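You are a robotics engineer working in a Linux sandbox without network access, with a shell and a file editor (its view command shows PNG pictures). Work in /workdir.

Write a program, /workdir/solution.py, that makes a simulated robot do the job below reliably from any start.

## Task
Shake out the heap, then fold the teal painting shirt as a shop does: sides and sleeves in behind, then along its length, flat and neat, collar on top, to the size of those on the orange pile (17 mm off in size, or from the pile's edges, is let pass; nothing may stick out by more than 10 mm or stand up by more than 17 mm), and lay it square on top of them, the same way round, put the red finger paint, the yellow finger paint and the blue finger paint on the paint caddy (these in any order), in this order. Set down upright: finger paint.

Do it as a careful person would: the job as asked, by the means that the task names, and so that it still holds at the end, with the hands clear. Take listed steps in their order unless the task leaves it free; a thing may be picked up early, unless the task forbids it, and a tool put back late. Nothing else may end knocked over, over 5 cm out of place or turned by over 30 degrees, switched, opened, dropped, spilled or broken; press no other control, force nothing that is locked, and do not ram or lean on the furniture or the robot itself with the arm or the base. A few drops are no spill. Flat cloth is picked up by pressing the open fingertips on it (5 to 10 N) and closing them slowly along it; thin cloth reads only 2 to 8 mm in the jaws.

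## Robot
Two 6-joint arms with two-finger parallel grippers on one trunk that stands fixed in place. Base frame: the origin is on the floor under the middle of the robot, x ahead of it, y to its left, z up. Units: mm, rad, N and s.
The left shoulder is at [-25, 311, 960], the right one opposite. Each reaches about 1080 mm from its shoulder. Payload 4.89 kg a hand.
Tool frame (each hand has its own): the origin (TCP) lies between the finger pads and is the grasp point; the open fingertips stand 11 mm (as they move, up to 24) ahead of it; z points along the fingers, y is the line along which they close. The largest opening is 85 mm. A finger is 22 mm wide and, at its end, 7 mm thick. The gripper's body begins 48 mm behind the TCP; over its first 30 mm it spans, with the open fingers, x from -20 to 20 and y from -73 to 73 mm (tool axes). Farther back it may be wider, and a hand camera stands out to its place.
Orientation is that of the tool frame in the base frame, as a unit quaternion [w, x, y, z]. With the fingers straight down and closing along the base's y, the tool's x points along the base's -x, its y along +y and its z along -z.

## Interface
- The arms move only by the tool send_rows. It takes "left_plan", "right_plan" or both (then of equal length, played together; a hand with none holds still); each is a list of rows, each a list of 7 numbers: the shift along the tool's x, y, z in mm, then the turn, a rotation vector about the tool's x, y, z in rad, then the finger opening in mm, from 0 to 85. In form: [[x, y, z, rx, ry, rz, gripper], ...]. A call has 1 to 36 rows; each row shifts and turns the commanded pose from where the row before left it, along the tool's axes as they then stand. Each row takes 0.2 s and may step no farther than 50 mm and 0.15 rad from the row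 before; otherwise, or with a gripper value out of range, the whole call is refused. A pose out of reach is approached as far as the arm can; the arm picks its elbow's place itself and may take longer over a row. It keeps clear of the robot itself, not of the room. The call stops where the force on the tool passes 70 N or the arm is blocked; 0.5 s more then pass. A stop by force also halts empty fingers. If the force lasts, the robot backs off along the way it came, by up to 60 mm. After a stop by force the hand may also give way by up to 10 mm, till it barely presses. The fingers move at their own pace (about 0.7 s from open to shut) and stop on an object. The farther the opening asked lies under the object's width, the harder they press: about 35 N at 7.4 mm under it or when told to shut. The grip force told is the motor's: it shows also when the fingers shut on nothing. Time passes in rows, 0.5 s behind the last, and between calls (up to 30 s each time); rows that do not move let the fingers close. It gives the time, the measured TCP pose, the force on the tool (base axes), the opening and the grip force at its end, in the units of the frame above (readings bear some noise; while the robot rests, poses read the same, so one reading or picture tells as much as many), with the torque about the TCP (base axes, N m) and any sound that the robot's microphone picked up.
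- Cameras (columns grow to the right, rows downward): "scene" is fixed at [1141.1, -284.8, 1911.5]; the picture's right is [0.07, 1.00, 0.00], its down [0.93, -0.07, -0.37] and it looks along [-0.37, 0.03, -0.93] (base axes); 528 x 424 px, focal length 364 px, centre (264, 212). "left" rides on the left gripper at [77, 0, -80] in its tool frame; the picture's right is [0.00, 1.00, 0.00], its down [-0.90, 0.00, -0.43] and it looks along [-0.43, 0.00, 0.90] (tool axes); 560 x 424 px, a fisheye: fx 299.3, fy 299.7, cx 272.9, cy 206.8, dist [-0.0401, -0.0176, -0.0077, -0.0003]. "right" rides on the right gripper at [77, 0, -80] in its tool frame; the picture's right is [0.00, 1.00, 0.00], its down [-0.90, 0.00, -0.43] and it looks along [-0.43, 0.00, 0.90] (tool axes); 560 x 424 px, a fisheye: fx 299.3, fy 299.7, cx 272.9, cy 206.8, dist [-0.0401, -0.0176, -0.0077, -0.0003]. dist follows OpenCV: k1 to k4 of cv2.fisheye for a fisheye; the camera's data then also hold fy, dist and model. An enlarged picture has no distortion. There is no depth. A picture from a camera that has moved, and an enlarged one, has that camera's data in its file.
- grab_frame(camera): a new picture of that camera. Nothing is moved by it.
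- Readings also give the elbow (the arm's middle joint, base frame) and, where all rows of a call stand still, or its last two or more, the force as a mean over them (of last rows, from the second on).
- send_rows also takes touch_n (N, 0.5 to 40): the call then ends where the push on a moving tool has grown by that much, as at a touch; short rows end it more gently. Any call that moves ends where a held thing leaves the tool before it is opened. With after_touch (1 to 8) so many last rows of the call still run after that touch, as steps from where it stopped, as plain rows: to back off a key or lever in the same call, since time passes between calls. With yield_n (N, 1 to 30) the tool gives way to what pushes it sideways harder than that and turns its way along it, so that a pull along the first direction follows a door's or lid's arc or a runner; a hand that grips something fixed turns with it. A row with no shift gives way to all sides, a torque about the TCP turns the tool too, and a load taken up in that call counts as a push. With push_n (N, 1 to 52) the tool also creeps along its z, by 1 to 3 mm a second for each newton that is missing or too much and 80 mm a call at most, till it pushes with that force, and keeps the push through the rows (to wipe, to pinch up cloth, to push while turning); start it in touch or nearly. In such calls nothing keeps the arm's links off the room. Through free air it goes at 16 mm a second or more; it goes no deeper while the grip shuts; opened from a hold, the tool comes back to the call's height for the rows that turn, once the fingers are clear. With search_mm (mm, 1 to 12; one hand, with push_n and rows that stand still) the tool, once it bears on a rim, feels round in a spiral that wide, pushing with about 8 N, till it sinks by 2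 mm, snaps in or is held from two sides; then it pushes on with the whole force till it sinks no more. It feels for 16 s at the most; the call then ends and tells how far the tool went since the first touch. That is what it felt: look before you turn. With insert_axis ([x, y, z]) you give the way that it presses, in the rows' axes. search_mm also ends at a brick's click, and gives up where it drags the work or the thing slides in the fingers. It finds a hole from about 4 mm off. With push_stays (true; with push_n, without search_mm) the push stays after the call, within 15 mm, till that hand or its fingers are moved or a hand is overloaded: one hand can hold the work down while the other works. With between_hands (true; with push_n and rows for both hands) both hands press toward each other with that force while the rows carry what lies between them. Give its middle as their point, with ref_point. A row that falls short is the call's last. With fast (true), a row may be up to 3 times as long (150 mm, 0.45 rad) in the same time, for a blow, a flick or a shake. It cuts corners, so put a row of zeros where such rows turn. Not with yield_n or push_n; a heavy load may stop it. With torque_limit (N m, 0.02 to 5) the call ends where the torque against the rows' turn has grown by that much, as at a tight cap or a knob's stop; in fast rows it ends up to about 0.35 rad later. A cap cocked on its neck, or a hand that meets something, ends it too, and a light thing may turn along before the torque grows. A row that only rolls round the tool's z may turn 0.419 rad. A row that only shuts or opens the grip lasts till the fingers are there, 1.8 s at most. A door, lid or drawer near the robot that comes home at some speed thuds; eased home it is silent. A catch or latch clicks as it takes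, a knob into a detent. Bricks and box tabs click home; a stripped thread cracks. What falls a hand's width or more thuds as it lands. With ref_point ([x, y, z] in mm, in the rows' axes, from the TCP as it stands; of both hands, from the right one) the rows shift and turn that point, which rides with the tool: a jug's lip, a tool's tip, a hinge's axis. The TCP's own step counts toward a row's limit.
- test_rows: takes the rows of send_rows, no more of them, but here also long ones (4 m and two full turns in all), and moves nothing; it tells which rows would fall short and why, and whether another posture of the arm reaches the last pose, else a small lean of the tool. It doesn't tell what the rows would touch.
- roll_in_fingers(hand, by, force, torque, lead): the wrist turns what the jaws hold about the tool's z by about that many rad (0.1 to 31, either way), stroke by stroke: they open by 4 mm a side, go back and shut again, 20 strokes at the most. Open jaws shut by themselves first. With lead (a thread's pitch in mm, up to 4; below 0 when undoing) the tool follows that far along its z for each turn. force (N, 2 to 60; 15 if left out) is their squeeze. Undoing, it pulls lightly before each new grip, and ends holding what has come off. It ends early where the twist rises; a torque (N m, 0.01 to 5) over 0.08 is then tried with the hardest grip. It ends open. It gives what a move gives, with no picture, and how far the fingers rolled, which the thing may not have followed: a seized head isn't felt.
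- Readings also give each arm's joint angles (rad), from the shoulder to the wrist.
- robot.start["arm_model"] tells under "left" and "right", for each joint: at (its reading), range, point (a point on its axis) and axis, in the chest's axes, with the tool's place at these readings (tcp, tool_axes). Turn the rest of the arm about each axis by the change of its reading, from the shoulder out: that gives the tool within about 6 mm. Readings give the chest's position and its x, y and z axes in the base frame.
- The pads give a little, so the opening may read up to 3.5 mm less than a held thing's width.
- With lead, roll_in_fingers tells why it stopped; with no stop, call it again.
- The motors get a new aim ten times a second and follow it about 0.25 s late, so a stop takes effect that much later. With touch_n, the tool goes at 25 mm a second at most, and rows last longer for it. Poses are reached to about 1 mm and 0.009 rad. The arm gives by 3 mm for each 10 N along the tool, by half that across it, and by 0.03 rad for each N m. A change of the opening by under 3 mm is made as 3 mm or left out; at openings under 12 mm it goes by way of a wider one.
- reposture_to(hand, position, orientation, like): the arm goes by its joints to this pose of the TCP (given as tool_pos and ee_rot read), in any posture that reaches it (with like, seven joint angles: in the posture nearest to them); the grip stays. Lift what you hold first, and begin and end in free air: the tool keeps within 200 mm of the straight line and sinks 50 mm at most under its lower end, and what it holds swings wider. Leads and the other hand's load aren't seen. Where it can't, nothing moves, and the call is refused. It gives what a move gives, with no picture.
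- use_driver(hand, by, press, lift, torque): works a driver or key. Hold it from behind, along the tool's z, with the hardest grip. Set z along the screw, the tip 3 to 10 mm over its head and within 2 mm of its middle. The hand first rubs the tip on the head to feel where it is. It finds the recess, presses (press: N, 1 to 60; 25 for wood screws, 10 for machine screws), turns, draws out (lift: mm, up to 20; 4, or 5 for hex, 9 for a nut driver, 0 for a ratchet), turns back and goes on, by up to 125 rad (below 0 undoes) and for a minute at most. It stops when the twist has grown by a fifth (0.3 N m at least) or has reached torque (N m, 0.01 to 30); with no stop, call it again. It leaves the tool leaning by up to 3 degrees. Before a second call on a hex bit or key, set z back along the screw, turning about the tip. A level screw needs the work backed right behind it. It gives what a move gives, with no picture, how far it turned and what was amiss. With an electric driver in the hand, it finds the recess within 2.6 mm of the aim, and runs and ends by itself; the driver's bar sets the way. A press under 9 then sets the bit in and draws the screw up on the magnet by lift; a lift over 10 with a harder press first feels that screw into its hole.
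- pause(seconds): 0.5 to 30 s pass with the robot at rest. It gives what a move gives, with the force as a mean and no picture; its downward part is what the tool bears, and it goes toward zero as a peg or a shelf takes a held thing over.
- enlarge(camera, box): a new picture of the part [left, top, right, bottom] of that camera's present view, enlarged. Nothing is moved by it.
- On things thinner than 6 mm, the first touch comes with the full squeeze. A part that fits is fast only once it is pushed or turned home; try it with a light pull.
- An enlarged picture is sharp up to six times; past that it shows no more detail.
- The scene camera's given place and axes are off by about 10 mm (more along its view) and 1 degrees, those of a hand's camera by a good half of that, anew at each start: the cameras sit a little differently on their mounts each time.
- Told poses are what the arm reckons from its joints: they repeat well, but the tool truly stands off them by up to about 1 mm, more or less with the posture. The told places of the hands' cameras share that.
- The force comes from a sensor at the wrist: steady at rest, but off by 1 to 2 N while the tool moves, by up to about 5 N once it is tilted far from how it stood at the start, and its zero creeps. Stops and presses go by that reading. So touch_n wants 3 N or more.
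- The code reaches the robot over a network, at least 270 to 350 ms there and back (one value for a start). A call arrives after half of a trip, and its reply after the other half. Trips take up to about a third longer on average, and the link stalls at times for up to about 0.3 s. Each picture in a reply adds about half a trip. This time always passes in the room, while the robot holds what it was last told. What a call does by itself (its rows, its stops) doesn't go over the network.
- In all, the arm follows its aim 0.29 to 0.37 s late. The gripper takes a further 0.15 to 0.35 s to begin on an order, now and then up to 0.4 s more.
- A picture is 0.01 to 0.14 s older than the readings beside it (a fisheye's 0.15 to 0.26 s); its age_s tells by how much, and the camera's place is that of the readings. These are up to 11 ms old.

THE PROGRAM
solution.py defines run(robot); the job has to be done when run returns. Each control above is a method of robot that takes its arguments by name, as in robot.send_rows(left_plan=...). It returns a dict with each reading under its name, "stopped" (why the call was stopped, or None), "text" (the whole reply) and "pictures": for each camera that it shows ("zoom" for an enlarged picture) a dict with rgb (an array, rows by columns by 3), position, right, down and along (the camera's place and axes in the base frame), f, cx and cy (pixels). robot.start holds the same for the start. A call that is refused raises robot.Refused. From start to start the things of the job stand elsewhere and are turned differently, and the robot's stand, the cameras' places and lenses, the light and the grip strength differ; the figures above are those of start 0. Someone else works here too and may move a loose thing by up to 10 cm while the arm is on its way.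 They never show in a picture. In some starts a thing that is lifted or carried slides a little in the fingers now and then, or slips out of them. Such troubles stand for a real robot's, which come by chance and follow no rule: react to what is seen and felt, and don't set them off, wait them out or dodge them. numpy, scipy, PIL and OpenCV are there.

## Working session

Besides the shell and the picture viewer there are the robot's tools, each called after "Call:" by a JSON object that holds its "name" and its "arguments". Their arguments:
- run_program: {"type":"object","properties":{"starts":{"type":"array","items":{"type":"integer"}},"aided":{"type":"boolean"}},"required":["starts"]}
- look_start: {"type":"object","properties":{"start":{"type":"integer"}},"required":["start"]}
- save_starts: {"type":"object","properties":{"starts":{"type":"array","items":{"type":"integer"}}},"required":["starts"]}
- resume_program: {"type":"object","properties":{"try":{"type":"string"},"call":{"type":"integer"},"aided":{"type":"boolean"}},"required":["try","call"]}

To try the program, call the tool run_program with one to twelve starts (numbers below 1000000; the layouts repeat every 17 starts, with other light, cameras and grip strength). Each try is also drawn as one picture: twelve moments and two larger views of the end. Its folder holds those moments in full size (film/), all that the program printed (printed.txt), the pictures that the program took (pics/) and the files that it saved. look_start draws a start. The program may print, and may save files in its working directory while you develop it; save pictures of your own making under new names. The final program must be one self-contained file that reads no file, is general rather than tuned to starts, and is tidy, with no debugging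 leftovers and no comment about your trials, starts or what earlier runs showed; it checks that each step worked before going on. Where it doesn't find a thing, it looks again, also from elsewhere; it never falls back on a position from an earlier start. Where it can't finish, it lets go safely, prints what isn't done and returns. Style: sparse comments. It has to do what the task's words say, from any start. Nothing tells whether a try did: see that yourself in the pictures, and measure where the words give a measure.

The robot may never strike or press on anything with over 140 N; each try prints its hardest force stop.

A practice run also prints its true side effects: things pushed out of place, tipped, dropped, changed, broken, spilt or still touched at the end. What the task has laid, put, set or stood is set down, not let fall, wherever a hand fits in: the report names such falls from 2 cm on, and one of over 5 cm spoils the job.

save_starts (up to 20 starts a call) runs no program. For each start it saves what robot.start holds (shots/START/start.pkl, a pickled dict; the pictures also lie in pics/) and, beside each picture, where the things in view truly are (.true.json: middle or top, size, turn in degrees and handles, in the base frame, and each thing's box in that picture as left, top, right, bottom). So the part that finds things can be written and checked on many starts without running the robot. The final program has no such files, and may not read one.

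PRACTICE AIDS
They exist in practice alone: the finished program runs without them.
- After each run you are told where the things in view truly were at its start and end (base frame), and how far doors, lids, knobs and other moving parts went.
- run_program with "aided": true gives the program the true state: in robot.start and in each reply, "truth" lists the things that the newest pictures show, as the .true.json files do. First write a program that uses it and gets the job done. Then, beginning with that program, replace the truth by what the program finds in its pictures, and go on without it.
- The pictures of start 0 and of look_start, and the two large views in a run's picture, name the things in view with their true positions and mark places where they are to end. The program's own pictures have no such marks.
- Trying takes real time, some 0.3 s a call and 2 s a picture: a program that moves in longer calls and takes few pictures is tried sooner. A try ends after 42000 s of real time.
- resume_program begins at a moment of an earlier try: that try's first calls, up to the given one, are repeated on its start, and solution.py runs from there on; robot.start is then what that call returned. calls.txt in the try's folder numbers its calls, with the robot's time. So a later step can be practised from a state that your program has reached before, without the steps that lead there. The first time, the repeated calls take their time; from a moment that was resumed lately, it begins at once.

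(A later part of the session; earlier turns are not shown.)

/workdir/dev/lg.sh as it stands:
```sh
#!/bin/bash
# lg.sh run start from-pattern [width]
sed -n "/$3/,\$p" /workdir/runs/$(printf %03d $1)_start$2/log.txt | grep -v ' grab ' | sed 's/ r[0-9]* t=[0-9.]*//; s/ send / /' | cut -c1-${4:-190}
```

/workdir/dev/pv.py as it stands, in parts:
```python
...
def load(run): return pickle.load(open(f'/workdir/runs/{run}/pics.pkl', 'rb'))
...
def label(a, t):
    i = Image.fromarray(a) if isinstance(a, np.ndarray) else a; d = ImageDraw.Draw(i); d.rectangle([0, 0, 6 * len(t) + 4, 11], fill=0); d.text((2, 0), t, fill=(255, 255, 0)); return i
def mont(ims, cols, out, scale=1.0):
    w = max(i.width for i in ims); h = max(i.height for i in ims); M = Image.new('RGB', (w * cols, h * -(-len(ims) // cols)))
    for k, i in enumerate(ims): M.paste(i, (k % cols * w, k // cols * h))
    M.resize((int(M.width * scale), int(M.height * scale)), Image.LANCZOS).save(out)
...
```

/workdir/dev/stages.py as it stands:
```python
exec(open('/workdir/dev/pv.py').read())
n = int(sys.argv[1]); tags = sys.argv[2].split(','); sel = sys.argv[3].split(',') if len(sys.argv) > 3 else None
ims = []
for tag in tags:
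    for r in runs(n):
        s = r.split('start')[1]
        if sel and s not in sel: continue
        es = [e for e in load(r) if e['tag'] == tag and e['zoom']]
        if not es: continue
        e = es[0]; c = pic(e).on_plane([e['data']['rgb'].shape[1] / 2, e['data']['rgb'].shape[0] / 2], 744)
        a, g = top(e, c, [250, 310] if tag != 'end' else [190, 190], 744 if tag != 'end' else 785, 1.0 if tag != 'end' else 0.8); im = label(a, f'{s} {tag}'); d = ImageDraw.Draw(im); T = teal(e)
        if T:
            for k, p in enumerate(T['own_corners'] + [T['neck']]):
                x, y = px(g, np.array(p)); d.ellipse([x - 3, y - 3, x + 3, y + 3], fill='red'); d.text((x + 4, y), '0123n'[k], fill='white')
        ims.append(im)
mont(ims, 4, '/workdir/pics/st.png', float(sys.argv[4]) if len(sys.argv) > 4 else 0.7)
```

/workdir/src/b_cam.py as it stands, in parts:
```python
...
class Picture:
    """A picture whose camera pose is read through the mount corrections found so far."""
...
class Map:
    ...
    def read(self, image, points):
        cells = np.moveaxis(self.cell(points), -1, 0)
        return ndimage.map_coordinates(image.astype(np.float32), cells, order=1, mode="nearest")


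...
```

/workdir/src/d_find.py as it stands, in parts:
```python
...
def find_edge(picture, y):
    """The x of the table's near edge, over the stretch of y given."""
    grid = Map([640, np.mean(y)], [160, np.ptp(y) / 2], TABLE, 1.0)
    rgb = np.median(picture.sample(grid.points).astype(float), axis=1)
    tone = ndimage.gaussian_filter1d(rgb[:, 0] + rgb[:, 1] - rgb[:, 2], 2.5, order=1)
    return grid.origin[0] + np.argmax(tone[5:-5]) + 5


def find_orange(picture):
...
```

Call:
{"name": "run_program", "arguments": {"starts": [68,69,70,71,72,73,74,75,76,78,79,82], "aided": true}}

```text
start 68: the program ran to its end; ended at 151 s after 57 calls; force stops 0; side effects: none; picture: runs/017_start68/film.png
truly, at the start (base frame, mm): teal painting shirt middle [737.0, 237.0, 772.0], its own corners (two of the hem, then the upper outer ends) [[652.0, 223.0, 742.0], [729.0, 241.0, 741.0], [783.0, 137.0, 741.0], [681.0, 311.0, 741.0]], the middle of its top edge [826.0, 207.0, 742.0], 21% lying open; finger paint middle [767.0, -667.0, 772.0], turned -73.0 degrees; paint caddy middle [957.0, -681.0, 761.0], turned 20.0 degrees; finger paint middle [787.0, -749.0, 772.0], turned -73.0 degrees; finger paint middle [666.0, -760.0, 769.0], turned -111.0 degrees
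truly, at the end (base frame, mm): teal painting shirt middle [668.0, -307.0, 754.0], its own corners (two of the hem, then the upper outer ends) [[663.0, -501.0, 745.0], [651.0, -513.0, 741.0], [607.0, -209.0, 747.0], [725.0, -200.0, 747.0]], the middle of its top edge [686.0, -134.0, 755.0], 35% lying open; finger paint middle [767.0, -667.0, 772.0], turned -73.0 degrees; paint caddy middle [957.0, -681.0, 761.0], turned 20.0 degrees; finger paint middle [787.0, -749.0, 772.0], turned -73.0 degrees; finger paint middle [666.0, -760.0, 769.0], turned -111.0 degrees; paint board middle [817.0, -695.0, 743.0], turned -73.0 degrees; folded painting shirt middle [891.0, -37.0, 771.0], turned -90.0 degrees

start 69: the program ran to its end; ended at 155 s after 59 calls; force stops 0; side effects: none; picture: runs/017_start69/film.png
truly, at the start (base frame, mm): teal painting shirt middle [866.0, 495.0, 772.0], its own corners (two of the hem, then the upper outer ends) [[781.0, 479.0, 742.0], [858.0, 499.0, 741.0], [914.0, 396.0, 741.0], [809.0, 568.0, 741.0]], the middle of its top edge [956.0, 467.0, 742.0], 20% lying open; finger paint middle [833.0, -443.0, 772.0], turned -97.0 degrees; paint caddy middle [1002.0, -512.0, 761.0], turned -17.0 degrees; finger paint middle [825.0, -535.0, 772.0], turned -80.0 degrees; finger paint middle [757.0, -474.0, 772.0], turned -97.0 degrees
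truly, at the end (base frame, mm): teal painting shirt middle [718.0, -91.0, 754.0], its own corners (two of the hem, then the upper outer ends) [[698.0, -271.0, 742.0], [727.0, -301.0, 742.0], [659.0, -2.0, 743.0], [741.0, 21.0, 745.0]], the middle of its top edge [744.0, 86.0, 763.0], 37% lying open; finger paint middle [833.0, -443.0, 772.0], turned -97.0 degrees; paint caddy middle [1002.0, -512.0, 761.0], turned -17.0 degrees; finger paint middle [825.0, -535.0, 772.0], turned -80.0 degrees; finger paint middle [757.0, -474.0, 772.0], turned -97.0 degrees; paint board middle [868.0, -489.0, 743.0], turned -97.0 degrees; folded painting shirt middle [926.0, 199.0, 771.0], turned -89.0 degrees; folded painting shirt middle [937.0, 191.0, 750.0], turned -92.0 degrees

start 70: the program ran to its end; ended at 158 s after 58 calls; force stops 0; side effects: none; picture: runs/017_start70/film.png
truly, at the start (base frame, mm): teal painting shirt middle [747.0, 443.0, 772.0], its own corners (two of the hem, then the upper outer ends) [[660.0, 436.0, 742.0], [739.0, 448.0, 741.0], [785.0, 340.0, 741.0], [697.0, 522.0, 741.0]], the middle of its top edge [833.0, 407.0, 742.0], 21% lying open; finger paint middle [770.0, -502.0, 772.0], turned -99.0 degrees; paint caddy middle [947.0, -587.0, 761.0], turned -26.0 degrees; finger paint middle [768.0, -584.0, 772.0], turned 72.0 degrees; finger paint middle [692.0, -531.0, 772.0], turned -99.0 degrees; paint board middle [803.0, -550.0, 743.0], turned -99.0 degrees; folded painting shirt middle [907.0, 173.0, 771.0], turned -84.0 degrees; folded painting shirt middle [921.0, 169.0, 750.0], turned -87.0 degrees
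truly, at the end (base frame, mm): teal painting shirt middle [668.0, -116.0, 753.0], its own corners (two of the hem, then the upper outer ends) [[615.0, -325.0, 742.0], [680.0, -315.0, 742.0], [584.0, -31.0, 747.0], [705.0, -11.0, 745.0]], the middle of its top edge [691.0, 64.0, 762.0], 40% lying open; finger paint middle [770.0, -502.0, 772.0], turned -99.0 degrees; paint caddy middle [947.0, -587.0, 761.0], turned -26.0 degrees; finger paint middle [768.0, -584.0, 772.0], turned 72.0 degrees; finger paint middle [692.0, -531.0, 772.0], turned -99.0 degrees; paint board middle [803.0, -550.0, 743.0], turned -99.0 degrees

start 71: the program ran to its end; ended at 158 s after 58 calls; force stops 0; side effects: none; picture: runs/017_start71/film.png
truly, at the start (base frame, mm): teal painting shirt middle [861.0, 192.0, 772.0], its own corners (two of the hem, then the upper outer ends) [[777.0, 173.0, 742.0], [853.0, 195.0, 741.0], [914.0, 95.0, 741.0], [801.0, 263.0, 741.0]], the middle of its top edge [952.0, 168.0, 742.0], 20% lying open; finger paint middle [779.0, -731.0, 772.0], turned -67.0 degrees; paint caddy middle [933.0, -715.0, 761.0], turned 94.0 degrees; finger paint middle [807.0, -811.0, 772.0], turned -67.0 degrees; finger paint middle [726.0, -816.0, 772.0], turned 31.0 degrees
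truly, at the end (base frame, mm): teal painting shirt middle [710.0, -395.0, 750.0], its own corners (two of the hem, then the upper outer ends) [[699.0, -579.0, 748.0], [718.0, -588.0, 742.0], [624.0, -304.0, 735.0], [760.0, -291.0, 744.0]], the middle of its top edge [718.0, -201.0, 742.0], 40% lying open; finger paint middle [779.0, -731.0, 772.0], turned -67.0 degrees; paint caddy middle [933.0, -715.0, 761.0], turned 94.0 degrees; finger paint middle [807.0, -811.0, 772.0], turned -67.0 degrees; finger paint middle [726.0, -816.0, 772.0], turned 31.0 degrees; paint board middle [833.0, -754.0, 743.0], turned -67.0 degrees; folded painting shirt middle [901.0, -95.0, 771.0], turned -97.0 degrees; folded painting shirt middle [910.0, -111.0, 750.0], turned -100.0 degrees

start 72: the program ran to its end; ended at 191 s after 70 calls; force stops 0; side effects: none; picture: runs/017_start72/film.png
truly, at the start (base frame, mm): teal painting shirt middle [735.0, 435.0, 772.0], its own corners (two of the hem, then the upper outer ends) [[650.0, 420.0, 742.0], [727.0, 438.0, 741.0], [783.0, 335.0, 741.0], [678.0, 509.0, 741.0]], the middle of its top edge [824.0, 406.0, 742.0], 21% lying open; finger paint middle [741.0, -501.0, 772.0], turned -84.0 degrees; paint caddy middle [944.0, -533.0, 760.0], turned 70.0 degrees; finger paint middle [744.0, -585.0, 772.0], turned -84.0 degrees; finger paint middle [673.0, -548.0, 772.0], turned -84.0 degrees
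truly, at the end (base frame, mm): teal painting shirt middle [924.0, 177.0, 800.0], its own corners (two of the hem, then the upper outer ends) [[962.0, 245.0, 791.0], [993.0, 136.0, 783.0], [968.0, 237.0, 804.0], [1001.0, 148.0, 802.0]], the middle of its top edge [1030.0, 159.0, 783.0], 25% lying open; finger paint middle [741.0, -501.0, 772.0], turned -84.0 degrees; paint caddy middle [944.0, -533.0, 760.0], turned 70.0 degrees; finger paint middle [744.0, -585.0, 772.0], turned -84.0 degrees; finger paint middle [673.0, -548.0, 772.0], turned -84.0 degrees; folded painting shirt middle [924.0, 181.0, 771.0], turned -81.0 degrees; folded painting shirt middle [937.0, 180.0, 750.0], turned -84.0 degrees; paint board middle [785.0, -539.0, 743.0], turned -84.0 degrees

start 73: the program ran to its end; ended at 54 s after 32 calls; force stops 0; side effects: paint shirt is still touched; picture: runs/017_start73/film.png
truly, at the start (base frame, mm): teal painting shirt middle [789.0, 138.0, 772.0], its own corners (two of the hem, then the upper outer ends) [[702.0, 131.0, 742.0], [781.0, 143.0, 741.0], [828.0, 35.0, 741.0], [738.0, 217.0, 741.0]], the middle of its top edge [876.0, 103.0, 742.0], 21% lying open; finger paint middle [776.0, -796.0, 772.0], turned -80.0 degrees; paint caddy middle [929.0, -868.0, 761.0], turned -69.0 degrees; finger paint middle [773.0, -866.0, 772.0], turned -163.0 degrees; finger paint middle [595.0, -793.0, 759.0], turned 88.0 degrees; folded painting shirt middle [837.0, -130.0, 771.0], turned -61.0 degrees; folded painting shirt middle [849.0, -136.0, 750.0], turned -64.0 degrees
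truly, at the end (base frame, mm): teal painting shirt middle [598.0, 40.0, 1066.0], its own corners (two of the hem, then the upper outer ends) [[569.0, 44.0, 850.0], [643.0, 57.0, 1009.0], [589.0, 24.0, 1320.0], [614.0, 72.0, 869.0]], the middle of its top edge [552.0, -1.0, 1086.0], 9% lying open; finger paint middle [776.0, -796.0, 772.0], turned -80.0 degrees; paint caddy middle [929.0, -868.0, 761.0], turned -69.0 degrees; finger paint middle [773.0, -866.0, 772.0], turned -163.0 degrees; finger paint middle [595.0, -793.0, 759.0], turned 88.0 degrees; folded painting shirt middle [837.0, -130.0, 771.0], turned -61.0 degrees; folded painting shirt middle [849.0, -136.0, 750.0], turned -64.0 degrees

start 74: the program ran to its end; ended at 157 s after 58 calls; force stops 0; side effects: none; picture: runs/017_start74/film.png
truly, at the start (base frame, mm): teal painting shirt middle [748.0, 143.0, 772.0], its own corners (two of the hem, then the upper outer ends) [[663.0, 130.0, 742.0], [740.0, 147.0, 741.0], [793.0, 42.0, 741.0], [694.0, 218.0, 741.0]], the middle of its top edge [837.0, 112.0, 742.0], 20% lying open; finger paint middle [736.0, -816.0, 772.0], turned -80.0 degrees; paint caddy middle [917.0, -851.0, 761.0], turned 50.0 degrees; finger paint middle [746.0, -899.0, 772.0], turned -80.0 degrees; finger paint middle [643.0, -857.0, 772.0], turned -31.0 degrees; folded painting shirt middle [897.0, -111.0, 771.0], turned -79.0 degrees
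truly, at the end (base frame, mm): teal painting shirt middle [679.0, -386.0, 750.0], its own corners (two of the hem, then the upper outer ends) [[656.0, -600.0, 746.0], [690.0, -596.0, 746.0], [575.0, -301.0, 711.0], [721.0, -265.0, 746.0]], the middle of its top edge [684.0, -208.0, 768.0], 41% lying open; finger paint middle [736.0, -816.0, 772.0], turned -80.0 degrees; paint caddy middle [917.0, -851.0, 761.0], turned 50.0 degrees; finger paint middle [746.0, -899.0, 772.0], turned -80.0 degrees; finger paint middle [643.0, -857.0, 772.0], turned -31.0 degrees; paint board middle [783.0, -850.0, 743.0], turned -80.0 degrees; folded painting shirt middle [892.0, -110.0, 771.0], turned -80.0 degrees

start 75: the program ran to its end; ended at 194 s after 71 calls; force stops 0; side effects: none; picture: runs/017_start75/film.png
truly, at the start (base frame, mm): teal painting shirt middle [791.0, 491.0, 772.0], its own corners (two of the hem, then the upper outer ends) [[707.0, 469.0, 742.0], [783.0, 494.0, 741.0], [847.0, 396.0, 741.0], [728.0, 560.0, 741.0]], the middle of its top edge [883.0, 470.0, 742.0], 20% lying open; finger paint middle [820.0, -420.0, 772.0], turned 118.0 degrees; paint caddy middle [992.0, -460.0, 761.0], turned -66.0 degrees; finger paint middle [828.0, -525.0, 772.0], turned 102.0 degrees; finger paint middle [718.0, -490.0, 772.0], turned 100.0 degrees; folded painting shirt middle [901.0, 204.0, 771.0], turned -76.0 degrees; folded painting shirt middle [915.0, 205.0, 750.0], turned -79.0 degrees
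truly, at the end (base frame, mm): teal painting shirt middle [897.0, 210.0, 797.0], its own corners (two of the hem, then the upper outer ends) [[930.0, 310.0, 778.0], [979.0, 185.0, 784.0], [931.0, 274.0, 783.0], [977.0, 208.0, 802.0]], the middle of its top edge [1000.0, 213.0, 783.0], 26% lying open; finger paint middle [820.0, -420.0, 772.0], turned 118.0 degrees; paint caddy middle [992.0, -460.0, 761.0], turned -66.0 degrees; finger paint middle [828.0, -525.0, 772.0], turned 102.0 degrees; finger paint middle [718.0, -490.0, 772.0], turned 100.0 degrees; folded painting shirt middle [901.0, 204.0, 771.0], turned -76.0 degrees; folded painting shirt middle [915.0, 205.0, 750.0], turned -79.0 degrees; paint board middle [861.0, -464.0, 743.0], turned -75.0 degrees

start 76: the program ran to its end; ended at 152 s after 59 calls; force stops 0; side effects: none; picture: runs/017_start76/film.png
truly, at the start (base frame, mm): teal painting shirt middle [802.0, 238.0, 772.0], its own corners (two of the hem, then the upper outer ends) [[716.0, 232.0, 742.0], [794.0, 243.0, 741.0], [839.0, 135.0, 741.0], [753.0, 318.0, 741.0]], the middle of its top edge [888.0, 201.0, 742.0], 21% lying open; finger paint middle [736.0, -733.0, 772.0], turned -7.0 degrees; paint caddy middle [873.0, -754.0, 761.0], turned -126.0 degrees; finger paint middle [725.0, -792.0, 772.0], turned -92.0 degrees; finger paint middle [649.0, -728.0, 772.0], turned 156.0 degrees; folded painting shirt middle [872.0, -14.0, 771.0], turned -101.0 degrees; folded painting shirt middle [880.0, -27.0, 750.0], turned -104.0 degrees
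truly, at the end (base frame, mm): teal painting shirt middle [668.0, -290.0, 751.0], its own corners (two of the hem, then the upper outer ends) [[661.0, -473.0, 746.0], [659.0, -497.0, 741.0], [568.0, -197.0, 718.0], [713.0, -165.0, 745.0]], the middle of its top edge [683.0, -113.0, 758.0], 37% lying open; finger paint middle [736.0, -733.0, 772.0], turned -7.0 degrees; paint caddy middle [873.0, -754.0, 761.0], turned -126.0 degrees; finger paint middle [725.0, -792.0, 772.0], turned -92.0 degrees; finger paint middle [649.0, -728.0, 772.0], turned 156.0 degrees; paint board middle [771.0, -752.0, 743.0], turned -92.0 degrees; folded painting shirt middle [868.0, -11.0, 771.0], turned -101.0 degrees; folded painting shirt middle [878.0, -26.0, 750.0], turned -105.0 degrees

start 78: the program ran to its end; ended at 158 s after 58 calls; force stops 0; side effects: none; picture: runs/017_start78/film.png
truly, at the start (base frame, mm): teal painting shirt middle [850.0, 389.0, 772.0], its own corners (two of the hem, then the upper outer ends) [[765.0, 371.0, 742.0], [841.0, 392.0, 741.0], [901.0, 291.0, 741.0], [790.0, 461.0, 741.0]], the middle of its top edge [940.0, 363.0, 742.0], 21% lying open; finger paint middle [819.0, -537.0, 772.0], turned -110.0 degrees; paint caddy middle [911.0, -600.0, 761.0], turned -121.0 degrees; finger paint middle [786.0, -614.0, 772.0], turned -110.0 degrees; finger paint middle [699.0, -552.0, 772.0], turned 154.0 degrees; folded painting shirt middle [899.0, 123.0, 771.0], turned -99.0 degrees; folded painting shirt middle [907.0, 108.0, 750.0], turned -102.0 degrees; paint board middle [843.0, -590.0, 743.0], turned -110.0 degrees
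truly, at the end (base frame, mm): teal painting shirt middle [734.0, -156.0, 751.0], its own corners (two of the hem, then the upper outer ends) [[727.0, -341.0, 748.0], [726.0, -362.0, 744.0], [627.0, -56.0, 728.0], [786.0, -29.0, 749.0]], the middle of its top edge [741.0, 13.0, 746.0], 41% lying open; finger paint middle [819.0, -537.0, 772.0], turned -110.0 degrees; paint caddy middle [911.0, -600.0, 761.0], turned -121.0 degrees; finger paint middle [786.0, -614.0, 772.0], turned -110.0 degrees; finger paint middle [699.0, -552.0, 772.0], turned 154.0 degrees; paint board middle [843.0, -590.0, 743.0], turned -110.0 degrees; folded painting shirt middle [897.0, 124.0, 771.0], turned -100.0 degrees; folded painting shirt middle [906.0, 109.0, 750.0], turned -102.0 degrees

start 79: the program ran to its end; ended at 149 s after 59 calls; force stops 0; side effects: none; picture: runs/017_start79/film.png
truly, at the start (base frame, mm): teal painting shirt middle [817.0, 239.0, 772.0], its own corners (two of the hem, then the upper outer ends) [[734.0, 215.0, 742.0], [808.0, 242.0, 741.0], [875.0, 145.0, 741.0], [752.0, 306.0, 741.0]], the middle of its top edge [909.0, 220.0, 742.0], 20% lying open; finger paint middle [752.0, -688.0, 772.0], turned -82.0 degrees; paint caddy middle [954.0, -719.0, 761.0], turned -12.0 degrees; finger paint middle [780.0, -766.0, 772.0], turned 47.0 degrees; finger paint middle [606.0, -757.0, 760.0], turned -91.0 degrees; folded painting shirt middle [837.0, -50.0, 771.0], turned -105.0 degrees; folded painting shirt middle [844.0, -62.0, 750.0], turned -107.0 degrees
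truly, at the end (base frame, mm): teal painting shirt middle [686.0, -318.0, 751.0], its own corners (two of the hem, then the upper outer ends) [[679.0, -563.0, 742.0], [686.0, -497.0, 742.0], [631.0, -188.0, 741.0], [633.0, -270.0, 742.0]], the middle of its top edge [590.0, -160.0, 742.0], 38% lying open; finger paint middle [752.0, -688.0, 772.0], turned -82.0 degrees; paint caddy middle [954.0, -719.0, 761.0], turned -12.0 degrees; finger paint middle [780.0, -766.0, 772.0], turned 47.0 degrees; finger paint middle [606.0, -757.0, 760.0], turned -91.0 degrees; paint board middle [798.0, -724.0, 743.0], turned -82.0 degrees; folded painting shirt middle [833.0, -49.0, 771.0], turned -105.0 degrees; folded painting shirt middle [841.0, -60.0, 750.0], turned -108.0 degrees

start 82: the program ran to its end; ended at 161 s after 59 calls; force stops 0; side effects: none; picture: runs/017_start82/film.png
truly, at the start (base frame, mm): teal painting shirt middle [787.0, 341.0, 772.0], its own corners (two of the hem, then the upper outer ends) [[703.0, 322.0, 742.0], [779.0, 344.0, 741.0], [839.0, 243.0, 741.0], [728.0, 412.0, 741.0]], the middle of its top edge [878.0, 316.0, 742.0], 21% lying open; finger paint middle [757.0, -604.0, 772.0], turned 29.0 degrees; paint caddy middle [925.0, -622.0, 761.0], turned -106.0 degrees; finger paint middle [756.0, -699.0, 772.0], turned -81.0 degrees; finger paint middle [683.0, -666.0, 772.0], turned -81.0 degrees; folded painting shirt middle [886.0, 71.0, 771.0], turned -104.0 degrees; paint board middle [794.0, -650.0, 743.0], turned -81.0 degrees; folded painting shirt middle [893.0, 60.0, 750.0], turned -107.0 degrees
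truly, at the end (base frame, mm): teal painting shirt middle [676.0, -197.0, 750.0], its own corners (two of the hem, then the upper outer ends) [[671.0, -393.0, 747.0], [653.0, -407.0, 741.0], [580.0, -97.0, 742.0], [736.0, -79.0, 749.0]], the middle of its top edge [674.0, -13.0, 748.0], 40% lying open; finger paint middle [757.0, -604.0, 772.0], turned 29.0 degrees; paint caddy middle [925.0, -622.0, 761.0], turned -106.0 degrees; finger paint middle [756.0, -699.0, 772.0], turned -81.0 degrees; finger paint middle [683.0, -666.0, 772.0], turned -81.0 degrees; paint board middle [794.0, -650.0, 743.0], turned -81.0 degrees; folded painting shirt middle [884.0, 72.0, 771.0], turned -105.0 degrees
```

```bash
cd /workdir; for s in 68 69 70 71 72 73 74 75 76 78 79 82; do echo -n "$s: "; grep -E 'variant|SPARE|SHORT|TROUBLE' runs/017_start$s/log.txt | cut -c1-100 | tr '\n' '|'; echo; done; python3 dev/stages.py 17 turn_over "" 0.55; cp pics/st.png pics/st1.png; python3 dev/stages.py 17 turn_over 68,69,70,71,72,74,75,76,78,79,82 0.55; cp pics/st.png pics/st1.png;  python3 dev/stages.py 17 fold_sides 68,69,70,71,72,74,75,76,78,79,82 0.65; cp pics/st.png pics/st2.png; python3 dev/stages.py 17 fold_onto_pile 68,69,70,71,72,74,75,76,78,79,82 0.65; cp pics/st.png pics/st3.png
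```

```text
68: variant 0 beta 45 14 12 0 drag False fold 44 8|TROUBLE the hands are in each other's way|
69: variant 1 beta 45 18 25 0 drag False fold 56 8|   SPARE fold_sides right 12 / 15 1 [994, -134, 849] [0.17 1.41 0.   0.08 1.75 1.61 0.14] 1|TROUBLE the hands are in each other's way|
70: variant 2 beta 65 17 15 0 drag False fold 56 12|   SPARE fold_sides right 12 / 15 -1 [941, -164, 847] [0.14 1.41 0.   0.   1.41 1.57 0.1 ] -1|TROUBLE the hands are in each other's way|
71: variant 3 beta 0 14 8 25 drag False fold 44 8|   SPARE gap fold_sides -2 4 / 24 [701, -325, 833] [965, -392, 834]|TROUBLE the hands are in each other's way|
72: variant 4 beta 45 14 12 0 drag True fold 56 8|
73: variant 5 beta 45 18 25 0 drag True fold 56 12|   SHORT take_free_cuff [[657, 40, 886]]|TROUBLE an arm was stopped|
74: variant 6 beta 65 17 15 0 drag True fold 44 8|   SPARE turn_over left 11 / 13 -1 [706, -241, 848] [ 0.67  1.42  0.    0.    1.45  1.65 -1.99] -1|   SPARE gap fold_sides -24 4 / 24 [649, -345, 832] [946, -383, 834]|TROUBLE the hands are in each other's way|
75: variant 7 beta 0 14 8 25 drag True fold 56 8|
76: variant 8 beta 45 14 12 0 drag False fold 56 12|TROUBLE the hands are in each other's way|
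78: variant 9 beta 45 18 25 0 drag True fold 44 8|TROUBLE the hands are in each other's way|
79: variant 10 beta 65 17 15 0 drag False fold 56 8|TROUBLE the hands are in each other's way|
82: variant 11 beta 0 14 8 25 drag True fold 56 12|   SPARE gap fold_sides 0 3 / 24 [647, -283, 811] [936, -322, 811]|TROUBLE the hands are in each other's way|Traceback (most recent call last):
  File "/workdir/dev/stages.py", line 16, in <module>
    mont(ims, 4, '/workdir/pics/st.png', float(sys.argv[4]) if len(sys.argv) > 4 else 0.7)
    ~~~~^^^^^^^^^^^^^^^^^^^^^^^^^^^^^^^^^^^^^^^^^^^^^^^^^^^^^^^^^^^^^^^^^^^^^^^^^^^^^^^^^^
  File "<string>", line 17, in mont
ValueError: max() iterable argument is empty
```

View /workdir/pics/st1.png

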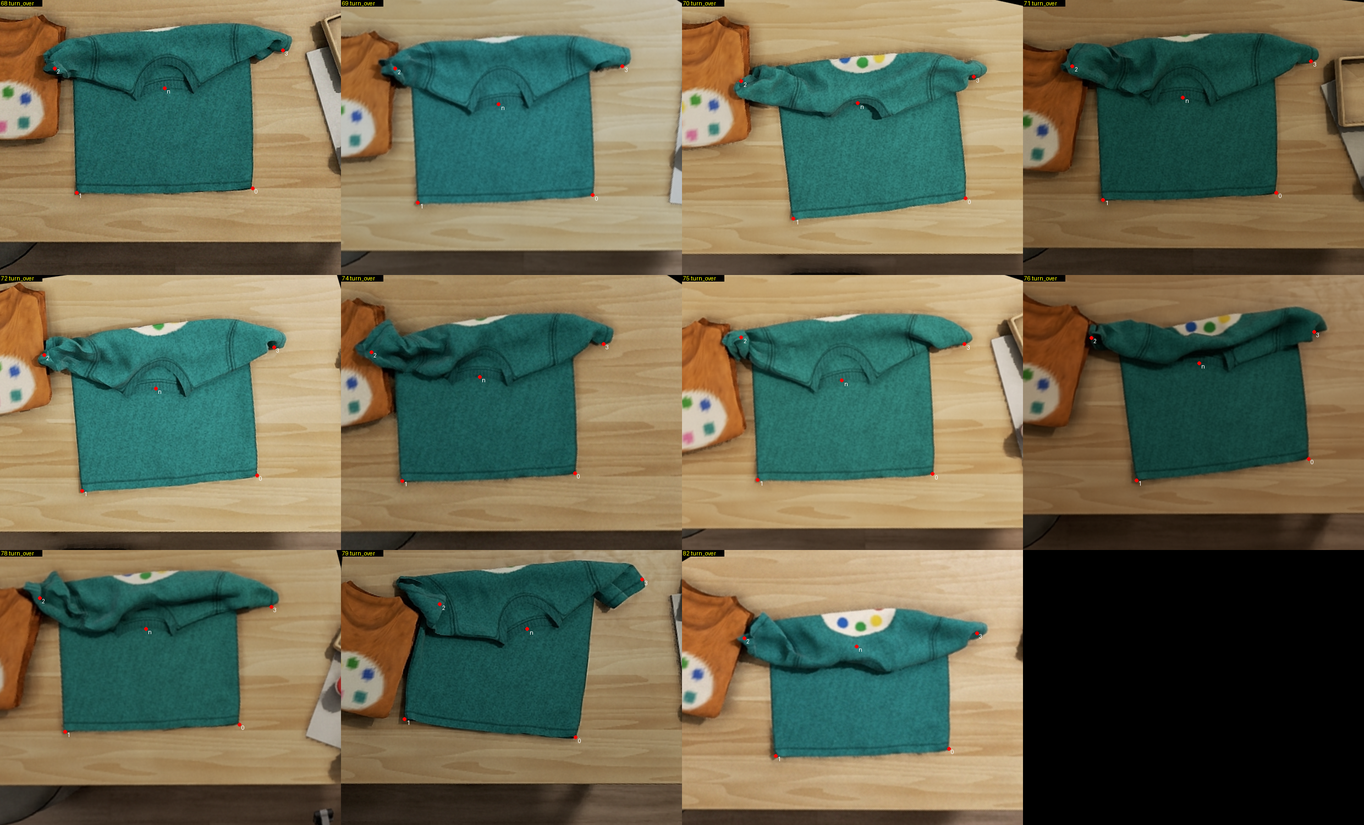

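View /workdir/pics/st2.png

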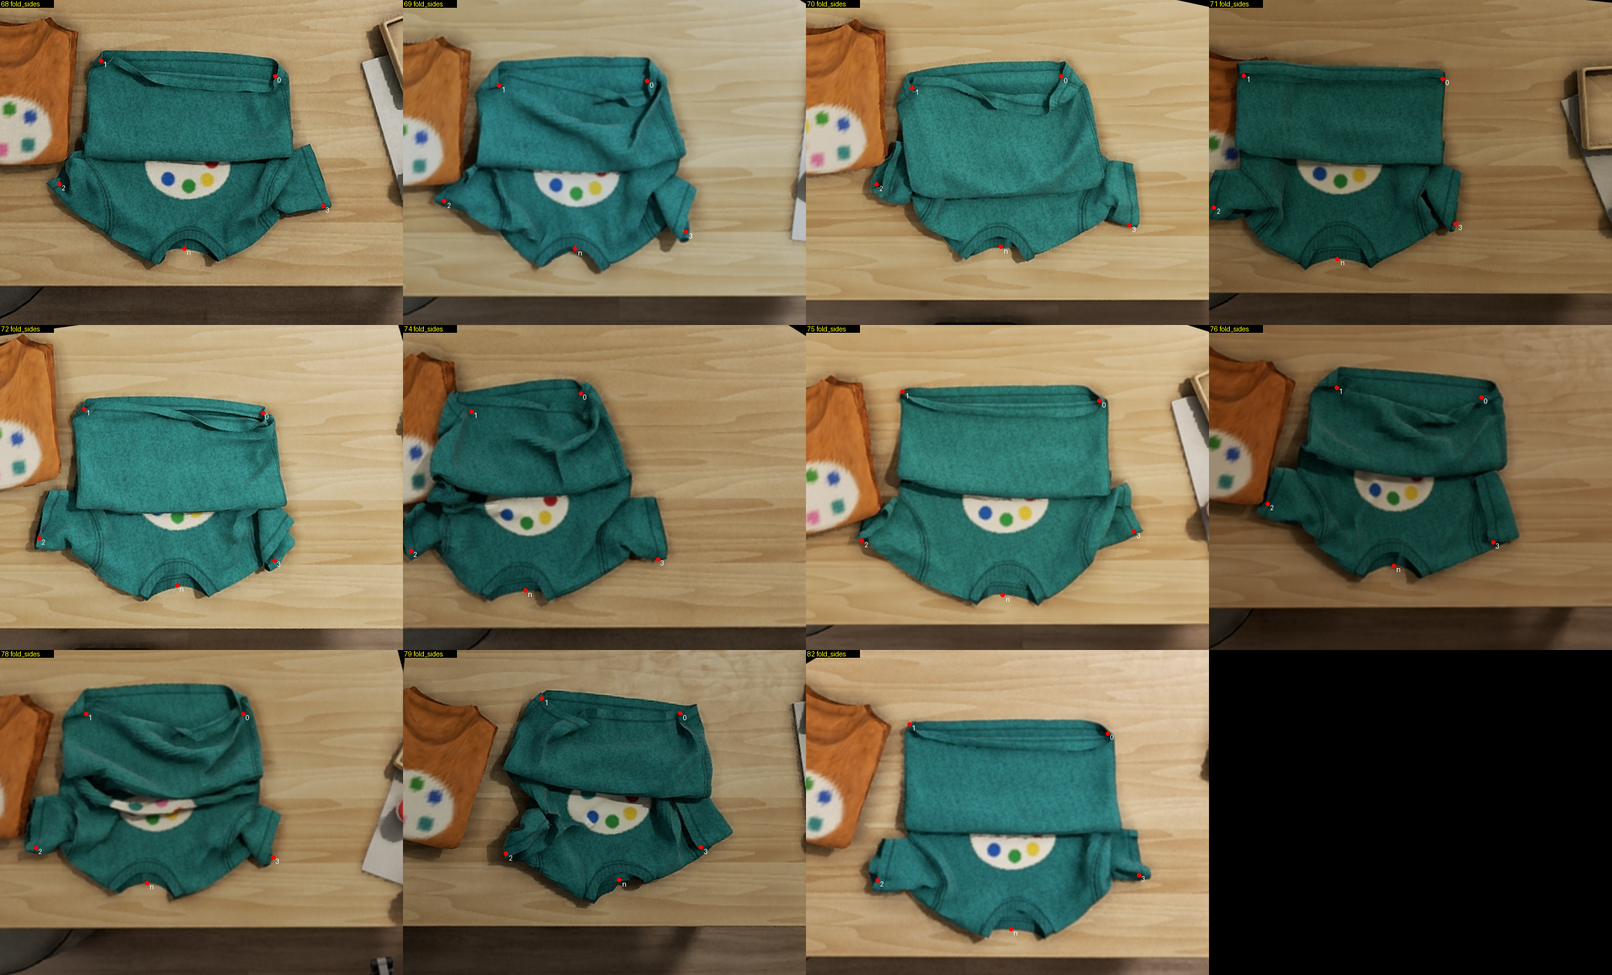

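View /workdir/pics/st3.png

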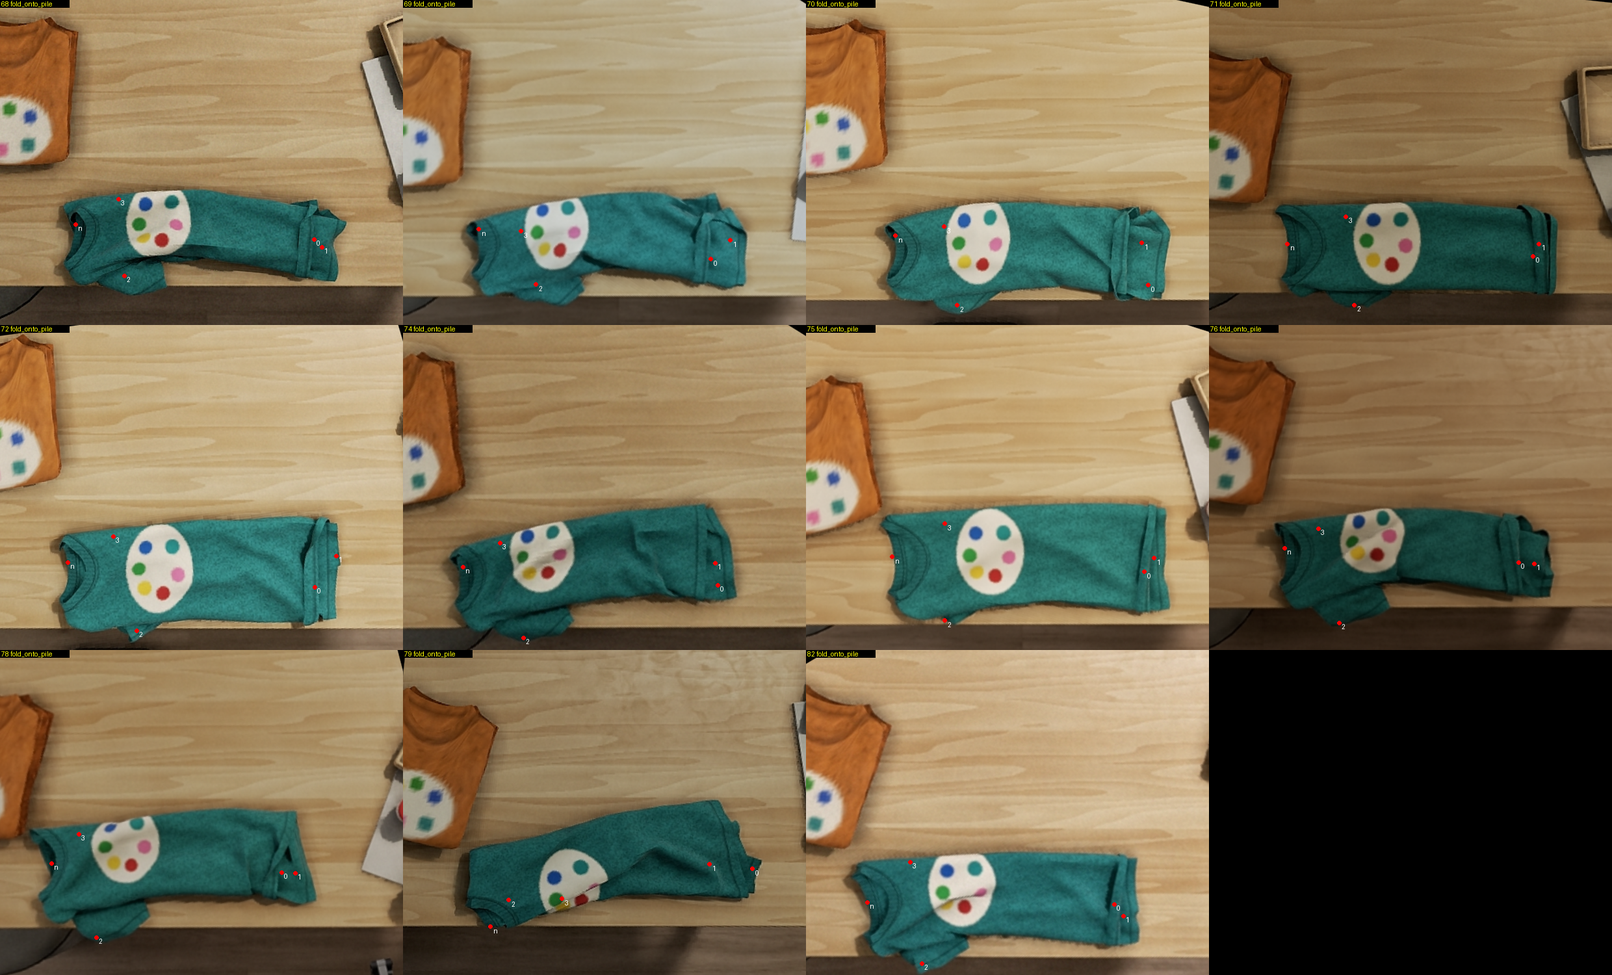

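```bash
cd /workdir
cat > dev/room.py <<'E'
import json, numpy as np, pickle
exec(''.join(open(f'/workdir/src/{f}').read() for f in ('a_geom.py','b_cam.py','c_rig.py','d_find.py')))
for L in range(17):
    T = {}
    for cam in ('scene','left','right'):
        try:
            for t in json.load(open(f'/workdir/shots/{L}/pics/000_{cam}.true.json'))['things']: T[(t['name'], tuple(np.round(t['centre'])))] = t
        except FileNotFoundError: pass
    st = pickle.load(open(f'/workdir/shots/{L}/start.pkl','rb')); p = Picture(st['pictures']['scene'],'scene',{'scene':np.zeros(6)})
    o = find_orange(p); right = o[:,1].min(); e = find_edge(p,[right-380,right-40]); e = 591 if e<615 else 641
    c = o[np.argmin(o[:,1]+0.6*o[:,0])]
    pots = sorted(((round(t['centre'][0]-e), round(t['centre'][1]-right)) for k,t in T.items() if 'finger paint' in k[0]), key=lambda a:-a[1])
    cad = [(round(t['centre'][0]-e), round(t['centre'][1]-right)) for k,t in T.items() if 'caddy' in k[0]]
    print(L, 'edge', e, 'right', round(right), 'corner', round(c[0]-e), round(c[1]-right), 'pots', pots, 'caddy', cad)
E
python3 dev/room.py; python3 dev/stages.py 17 end 72,75 1.0; cat > /tmp/v.py <<'E'
exec(open('/workdir/dev/pv.py').read())
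ims=[]
for r in ('017_start72','017_start75'):
    for e in load(r):
        if (e['tag']=='fold_onto_pile' and e['zoom']) or e['tag']=='end':
            ims.append(label(Image.fromarray(e['data']['rgb']).resize((480,380)), r[-2:]+e['tag']+str(e['n'])))
mont(ims,4,'/workdir/pics/st.png',0.8)
E
python3 /tmp/v.py; dev/lg.sh 17 72 fold_sides; dev/lg.sh 17 75 fold_sides
```

```text
0 edge 591 right -125 corner 182 15 pots [(176, -542), (196, -624), (75, -635)] caddy [(366, -556)]
1 edge 641 right 103 corner 195 9 pots [(192, -546), (116, -577), (184, -638)] caddy [(361, -615)]
2 edge 591 right 58 corner 230 0 pots [(179, -560), (101, -589), (177, -642)] caddy [(356, -645)]
3 edge 641 right -191 corner 174 36 pots [(138, -540), (166, -620), (85, -625)] caddy [(292, -524)]
4 edge 591 right 88 corner 221 0 pots [(150, -589), (82, -636), (153, -673)] caddy [(353, -621)]
5 edge 591 right -242 corner 182 0 pots [(4, -551), (185, -554), (182, -624)] caddy [(338, -626)]
6 edge 591 right -200 corner 230 0 pots [(145, -616), (52, -657), (155, -699)] caddy [(326, -651)]
7 edge 641 right 100 corner 192 0 pots [(179, -520), (77, -590), (187, -625)] caddy [(351, -560)]
8 edge 591 right -98 corner 179 45 pots [(58, -630), (145, -635), (134, -694)] caddy [(282, -656)]
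9 edge 591 right -131 corner 182 69 pots [(177, -527), (88, -583), (157, -624)] caddy [(280, -576)]
10 edge 641 right -11 corner 174 39 pots [(178, -526), (58, -541), (145, -603)] caddy [(270, -589)]
11 edge 591 right -173 corner 137 51 pots [(161, -515), (15, -584), (189, -593)] caddy [(363, -546)]
12 edge 591 right -134 corner 179 0 pots [(136, -569), (81, -630), (151, -640)] caddy [(316, -524)]
13 edge 641 right 133 corner 168 0 pots [(167, -550), (117, -615), (195, -630)] caddy [(366, -634)]
14 edge 591 right -44 corner 170 54 pots [(166, -560), (92, -622), (165, -655)] caddy [(334, -578)]
15 edge 641 right 34 corner 186 15 pots [(147, -616), (178, -674), (103, -685)] caddy [(272, -595)]
16 edge 641 right 106 corner 180 54 pots [(228, -540), (110, -541), (185, -622)] caddy [(317, -618)]
== fold_sides
  spots ('left', [677, -186, 744], 'az', -2, 'tilt', 0) ('right', [926, -181, 744], 'az', -2, 'tilt', 0)
47 |l[675,-186,801]F[0,0,0]o30.0|r[926,-181,802]F[0,0,0]o30.0
48 |l[675,-186,766]F[-2,1,10]o30.4|r[926,-181,764]F[-1,0,4]o30.0 T[922,-224,758][929,46,758][730,115,756][695,-245,766][658,-97,748] 0.64 774
49 |l[675,-186,766]F[-2,1,7]o30.4|r[926,-181,764]F[-1,-1,6]o30.0
50 |l[676,-186,766]F[-1,1,8]o4.0|r[926,-181,765]F[-1,-1,6]o3.6 T[926,-205,759][938,31,758][731,116,755][693,-234,766][654,-103,742] 0.63 771
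51 |l[539,55,1130]F[0,0,0]o3.6|r[540,-317,1129]F[0,0,-1]o3.2 T[494,-315,1084][574,-330,881][561,-32,796][518,-2,977][528,68,1019] 0.19 1121
53 |l[672,55,788]F[1,0,-1]o3.6|r[673,-318,787]F[0,-1,-1]o3.2 T[722,-312,743][743,-342,742][655,-33,751][804,-5,749][775,68,755] 0.42 783
55 |l[489,210,960]F[0,0,0]o14.4|r[522,-397,955]F[0,0,-1]o14.0 T[655,-309,742][703,-342,742][588,-35,747][733,1,750][693,71,749] 0.45 769
56 |l[489,210,960]F[0,0,0]o14.4|r[519,-400,960]F[0,0,-1]o14.0
== fold_onto_pile
  spots ('left', [612, -149, 744], 'az', 3, 'tilt', 35) ('right', [750, -143, 744], 'az', -182, 'tilt', 0)
58 |l[605,-150,806]F[0,0,0]o55.5|r[749,-143,804]F[0,0,0]o56.4
59 |l[607,-150,764]F[0,0,2]o56.0|r[749,-143,762]F[0,0,6]o56.8
60 |l[607,-150,764]F[0,0,6]o56.0|r[749,-143,762]F[0,0,6]o56.8
61 |l[606,-150,767]F[2,-1,5]o31.2|r[750,-143,766]F[0,0,6]o30.4 T[659,-299,742][709,-330,742][591,-39,747][739,-12,750][703,60,749] 0.42 774
62 |l[605,-150,767]F[0,-1,6]o4.0|r[750,-143,767]F[-1,0,6]o5.2 T[655,-289,742][714,-323,742][594,-39,748][743,-18,750][709,55,749] 0.41 773
63 |l[992,261,1030]F[0,0,0]o3.6|r[1000,120,1015]F[-1,-2,0]o4.4 T[1000,235,842][1021,137,823][1013,232,863][1048,140,860][1064,150,822] 0.11 1027
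65 |l[804,235,808]F[1,0,0]o3.2|r[823,97,806]F[0,-3,-1]o4.4 T[961,245,793][993,136,783][966,237,805][999,148,802][1029,159,783] 0.25 828
66 enlaNone  T[961,245,793][993,136,783][966,237,805][999,147,802][1029,159,783] 0.25 828
67 |l[489,211,961]F[0,0,0]o20.4|r[518,-400,960]F[0,1,0]o19.6 T[962,245,791][993,136,783][968,237,804][1001,148,802][1030,159,783] 0.25 828
69 |l[827,232,932]F[0,0,0]o85.2
== fold_sides
  spots ('left', [713, -182, 744], 'az', -4, 'tilt', 10) ('right', [991, -181, 744], 'az', 6, 'tilt', 15)
48 |l[717,-183,803]F[1,0,0]o29.5|r[994,-180,804]F[0,0,0]o29.5
49 |l[717,-183,767]F[0,1,8]o30.0|r[994,-180,767]F[0,0,4]o30.0
50 |l[717,-183,767]F[0,0,8]o30.0|r[994,-180,767]F[-1,0,6]o30.0
51 |l[718,-183,768]F[0,2,7]o4.3|r[995,-180,767]F[-2,1,7]o2.8 T[999,-229,761][1008,56,755][771,126,746][785,-293,741][684,-100,742] 0.72 776
52 |l[590,38,1129]F[0,0,-1]o4.1|r[592,-335,1129]F[0,0,0]o2.4 T[549,-315,1082][621,-330,858][610,1,786][568,-7,974][590,77,1022] 0.19 1116
54 |l[723,39,787]F[-1,0,2]o4.1|r[725,-334,788]F[0,2,0]o2.4 T[794,-313,748][773,-322,742][691,2,743][865,-7,748][823,78,752] 0.41 781
56 |l[540,225,960]F[0,0,0]o14.0|r[574,-384,955]F[1,0,0]o14.4 T[723,-308,741][744,-323,741][648,-1,741][797,-1,753][746,80,742] 0.45 770
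57 |l[540,225,960]F[0,0,0]o14.0|r[572,-387,959]F[0,0,0]o14.4
== fold_onto_pile
  spots ('left', [684, -142, 744], 'az', 3, 'tilt', 45) ('right', [817, -134, 744], 'az', -182, 'tilt', 5)
59 |l[671,-141,805]F[-1,1,2]o56.0|r[821,-135,805]F[0,0,0]o56.8
60 |l[674,-141,764]F[-1,1,5]o56.4|r[822,-134,764]F[-2,0,6]o57.3 T[723,-308,741][744,-323,741][648,-1,741][797,-2,753][746,79,742] 0.46 765
61 |l[674,-141,764]F[-1,1,6]o56.4|r[822,-134,764]F[-1,-1,6]o57.3
62 |l[673,-142,766]F[0,0,7]o30.8|r[822,-135,768]F[1,0,5]o30.8 T[725,-296,741][749,-311,741][653,-6,741][802,-14,753][755,69,742] 0.43 772
63 |l[672,-142,767]F[0,-1,8]o6.4|r[822,-135,768]F[1,-1,7]o6.9 T[725,-284,741][751,-300,741][654,-14,741][803,-23,753][756,60,742] 0.42 777
64 |l[960,292,1030]F[0,0,0]o4.3|r[984,148,1016]F[2,5,1]o4.3 T[970,318,830][1006,187,820][985,284,849][1014,205,854][1029,214,818] 0.12 1023
66 |l[775,249,807]F[0,1,2]o4.3|r[810,108,807]F[2,3,1]o4.3 T[931,310,779][979,185,785][931,274,783][976,208,804][999,214,783] 0.26 830
68 |l[539,226,960]F[1,0,0]o20.4|r[571,-386,960]F[0,0,0]o20.4 T[930,310,778][979,185,784][931,274,783][977,208,802][1000,213,783] 0.26 828
70 |l[802,253,932]F[-1,0,1]o84.8
```

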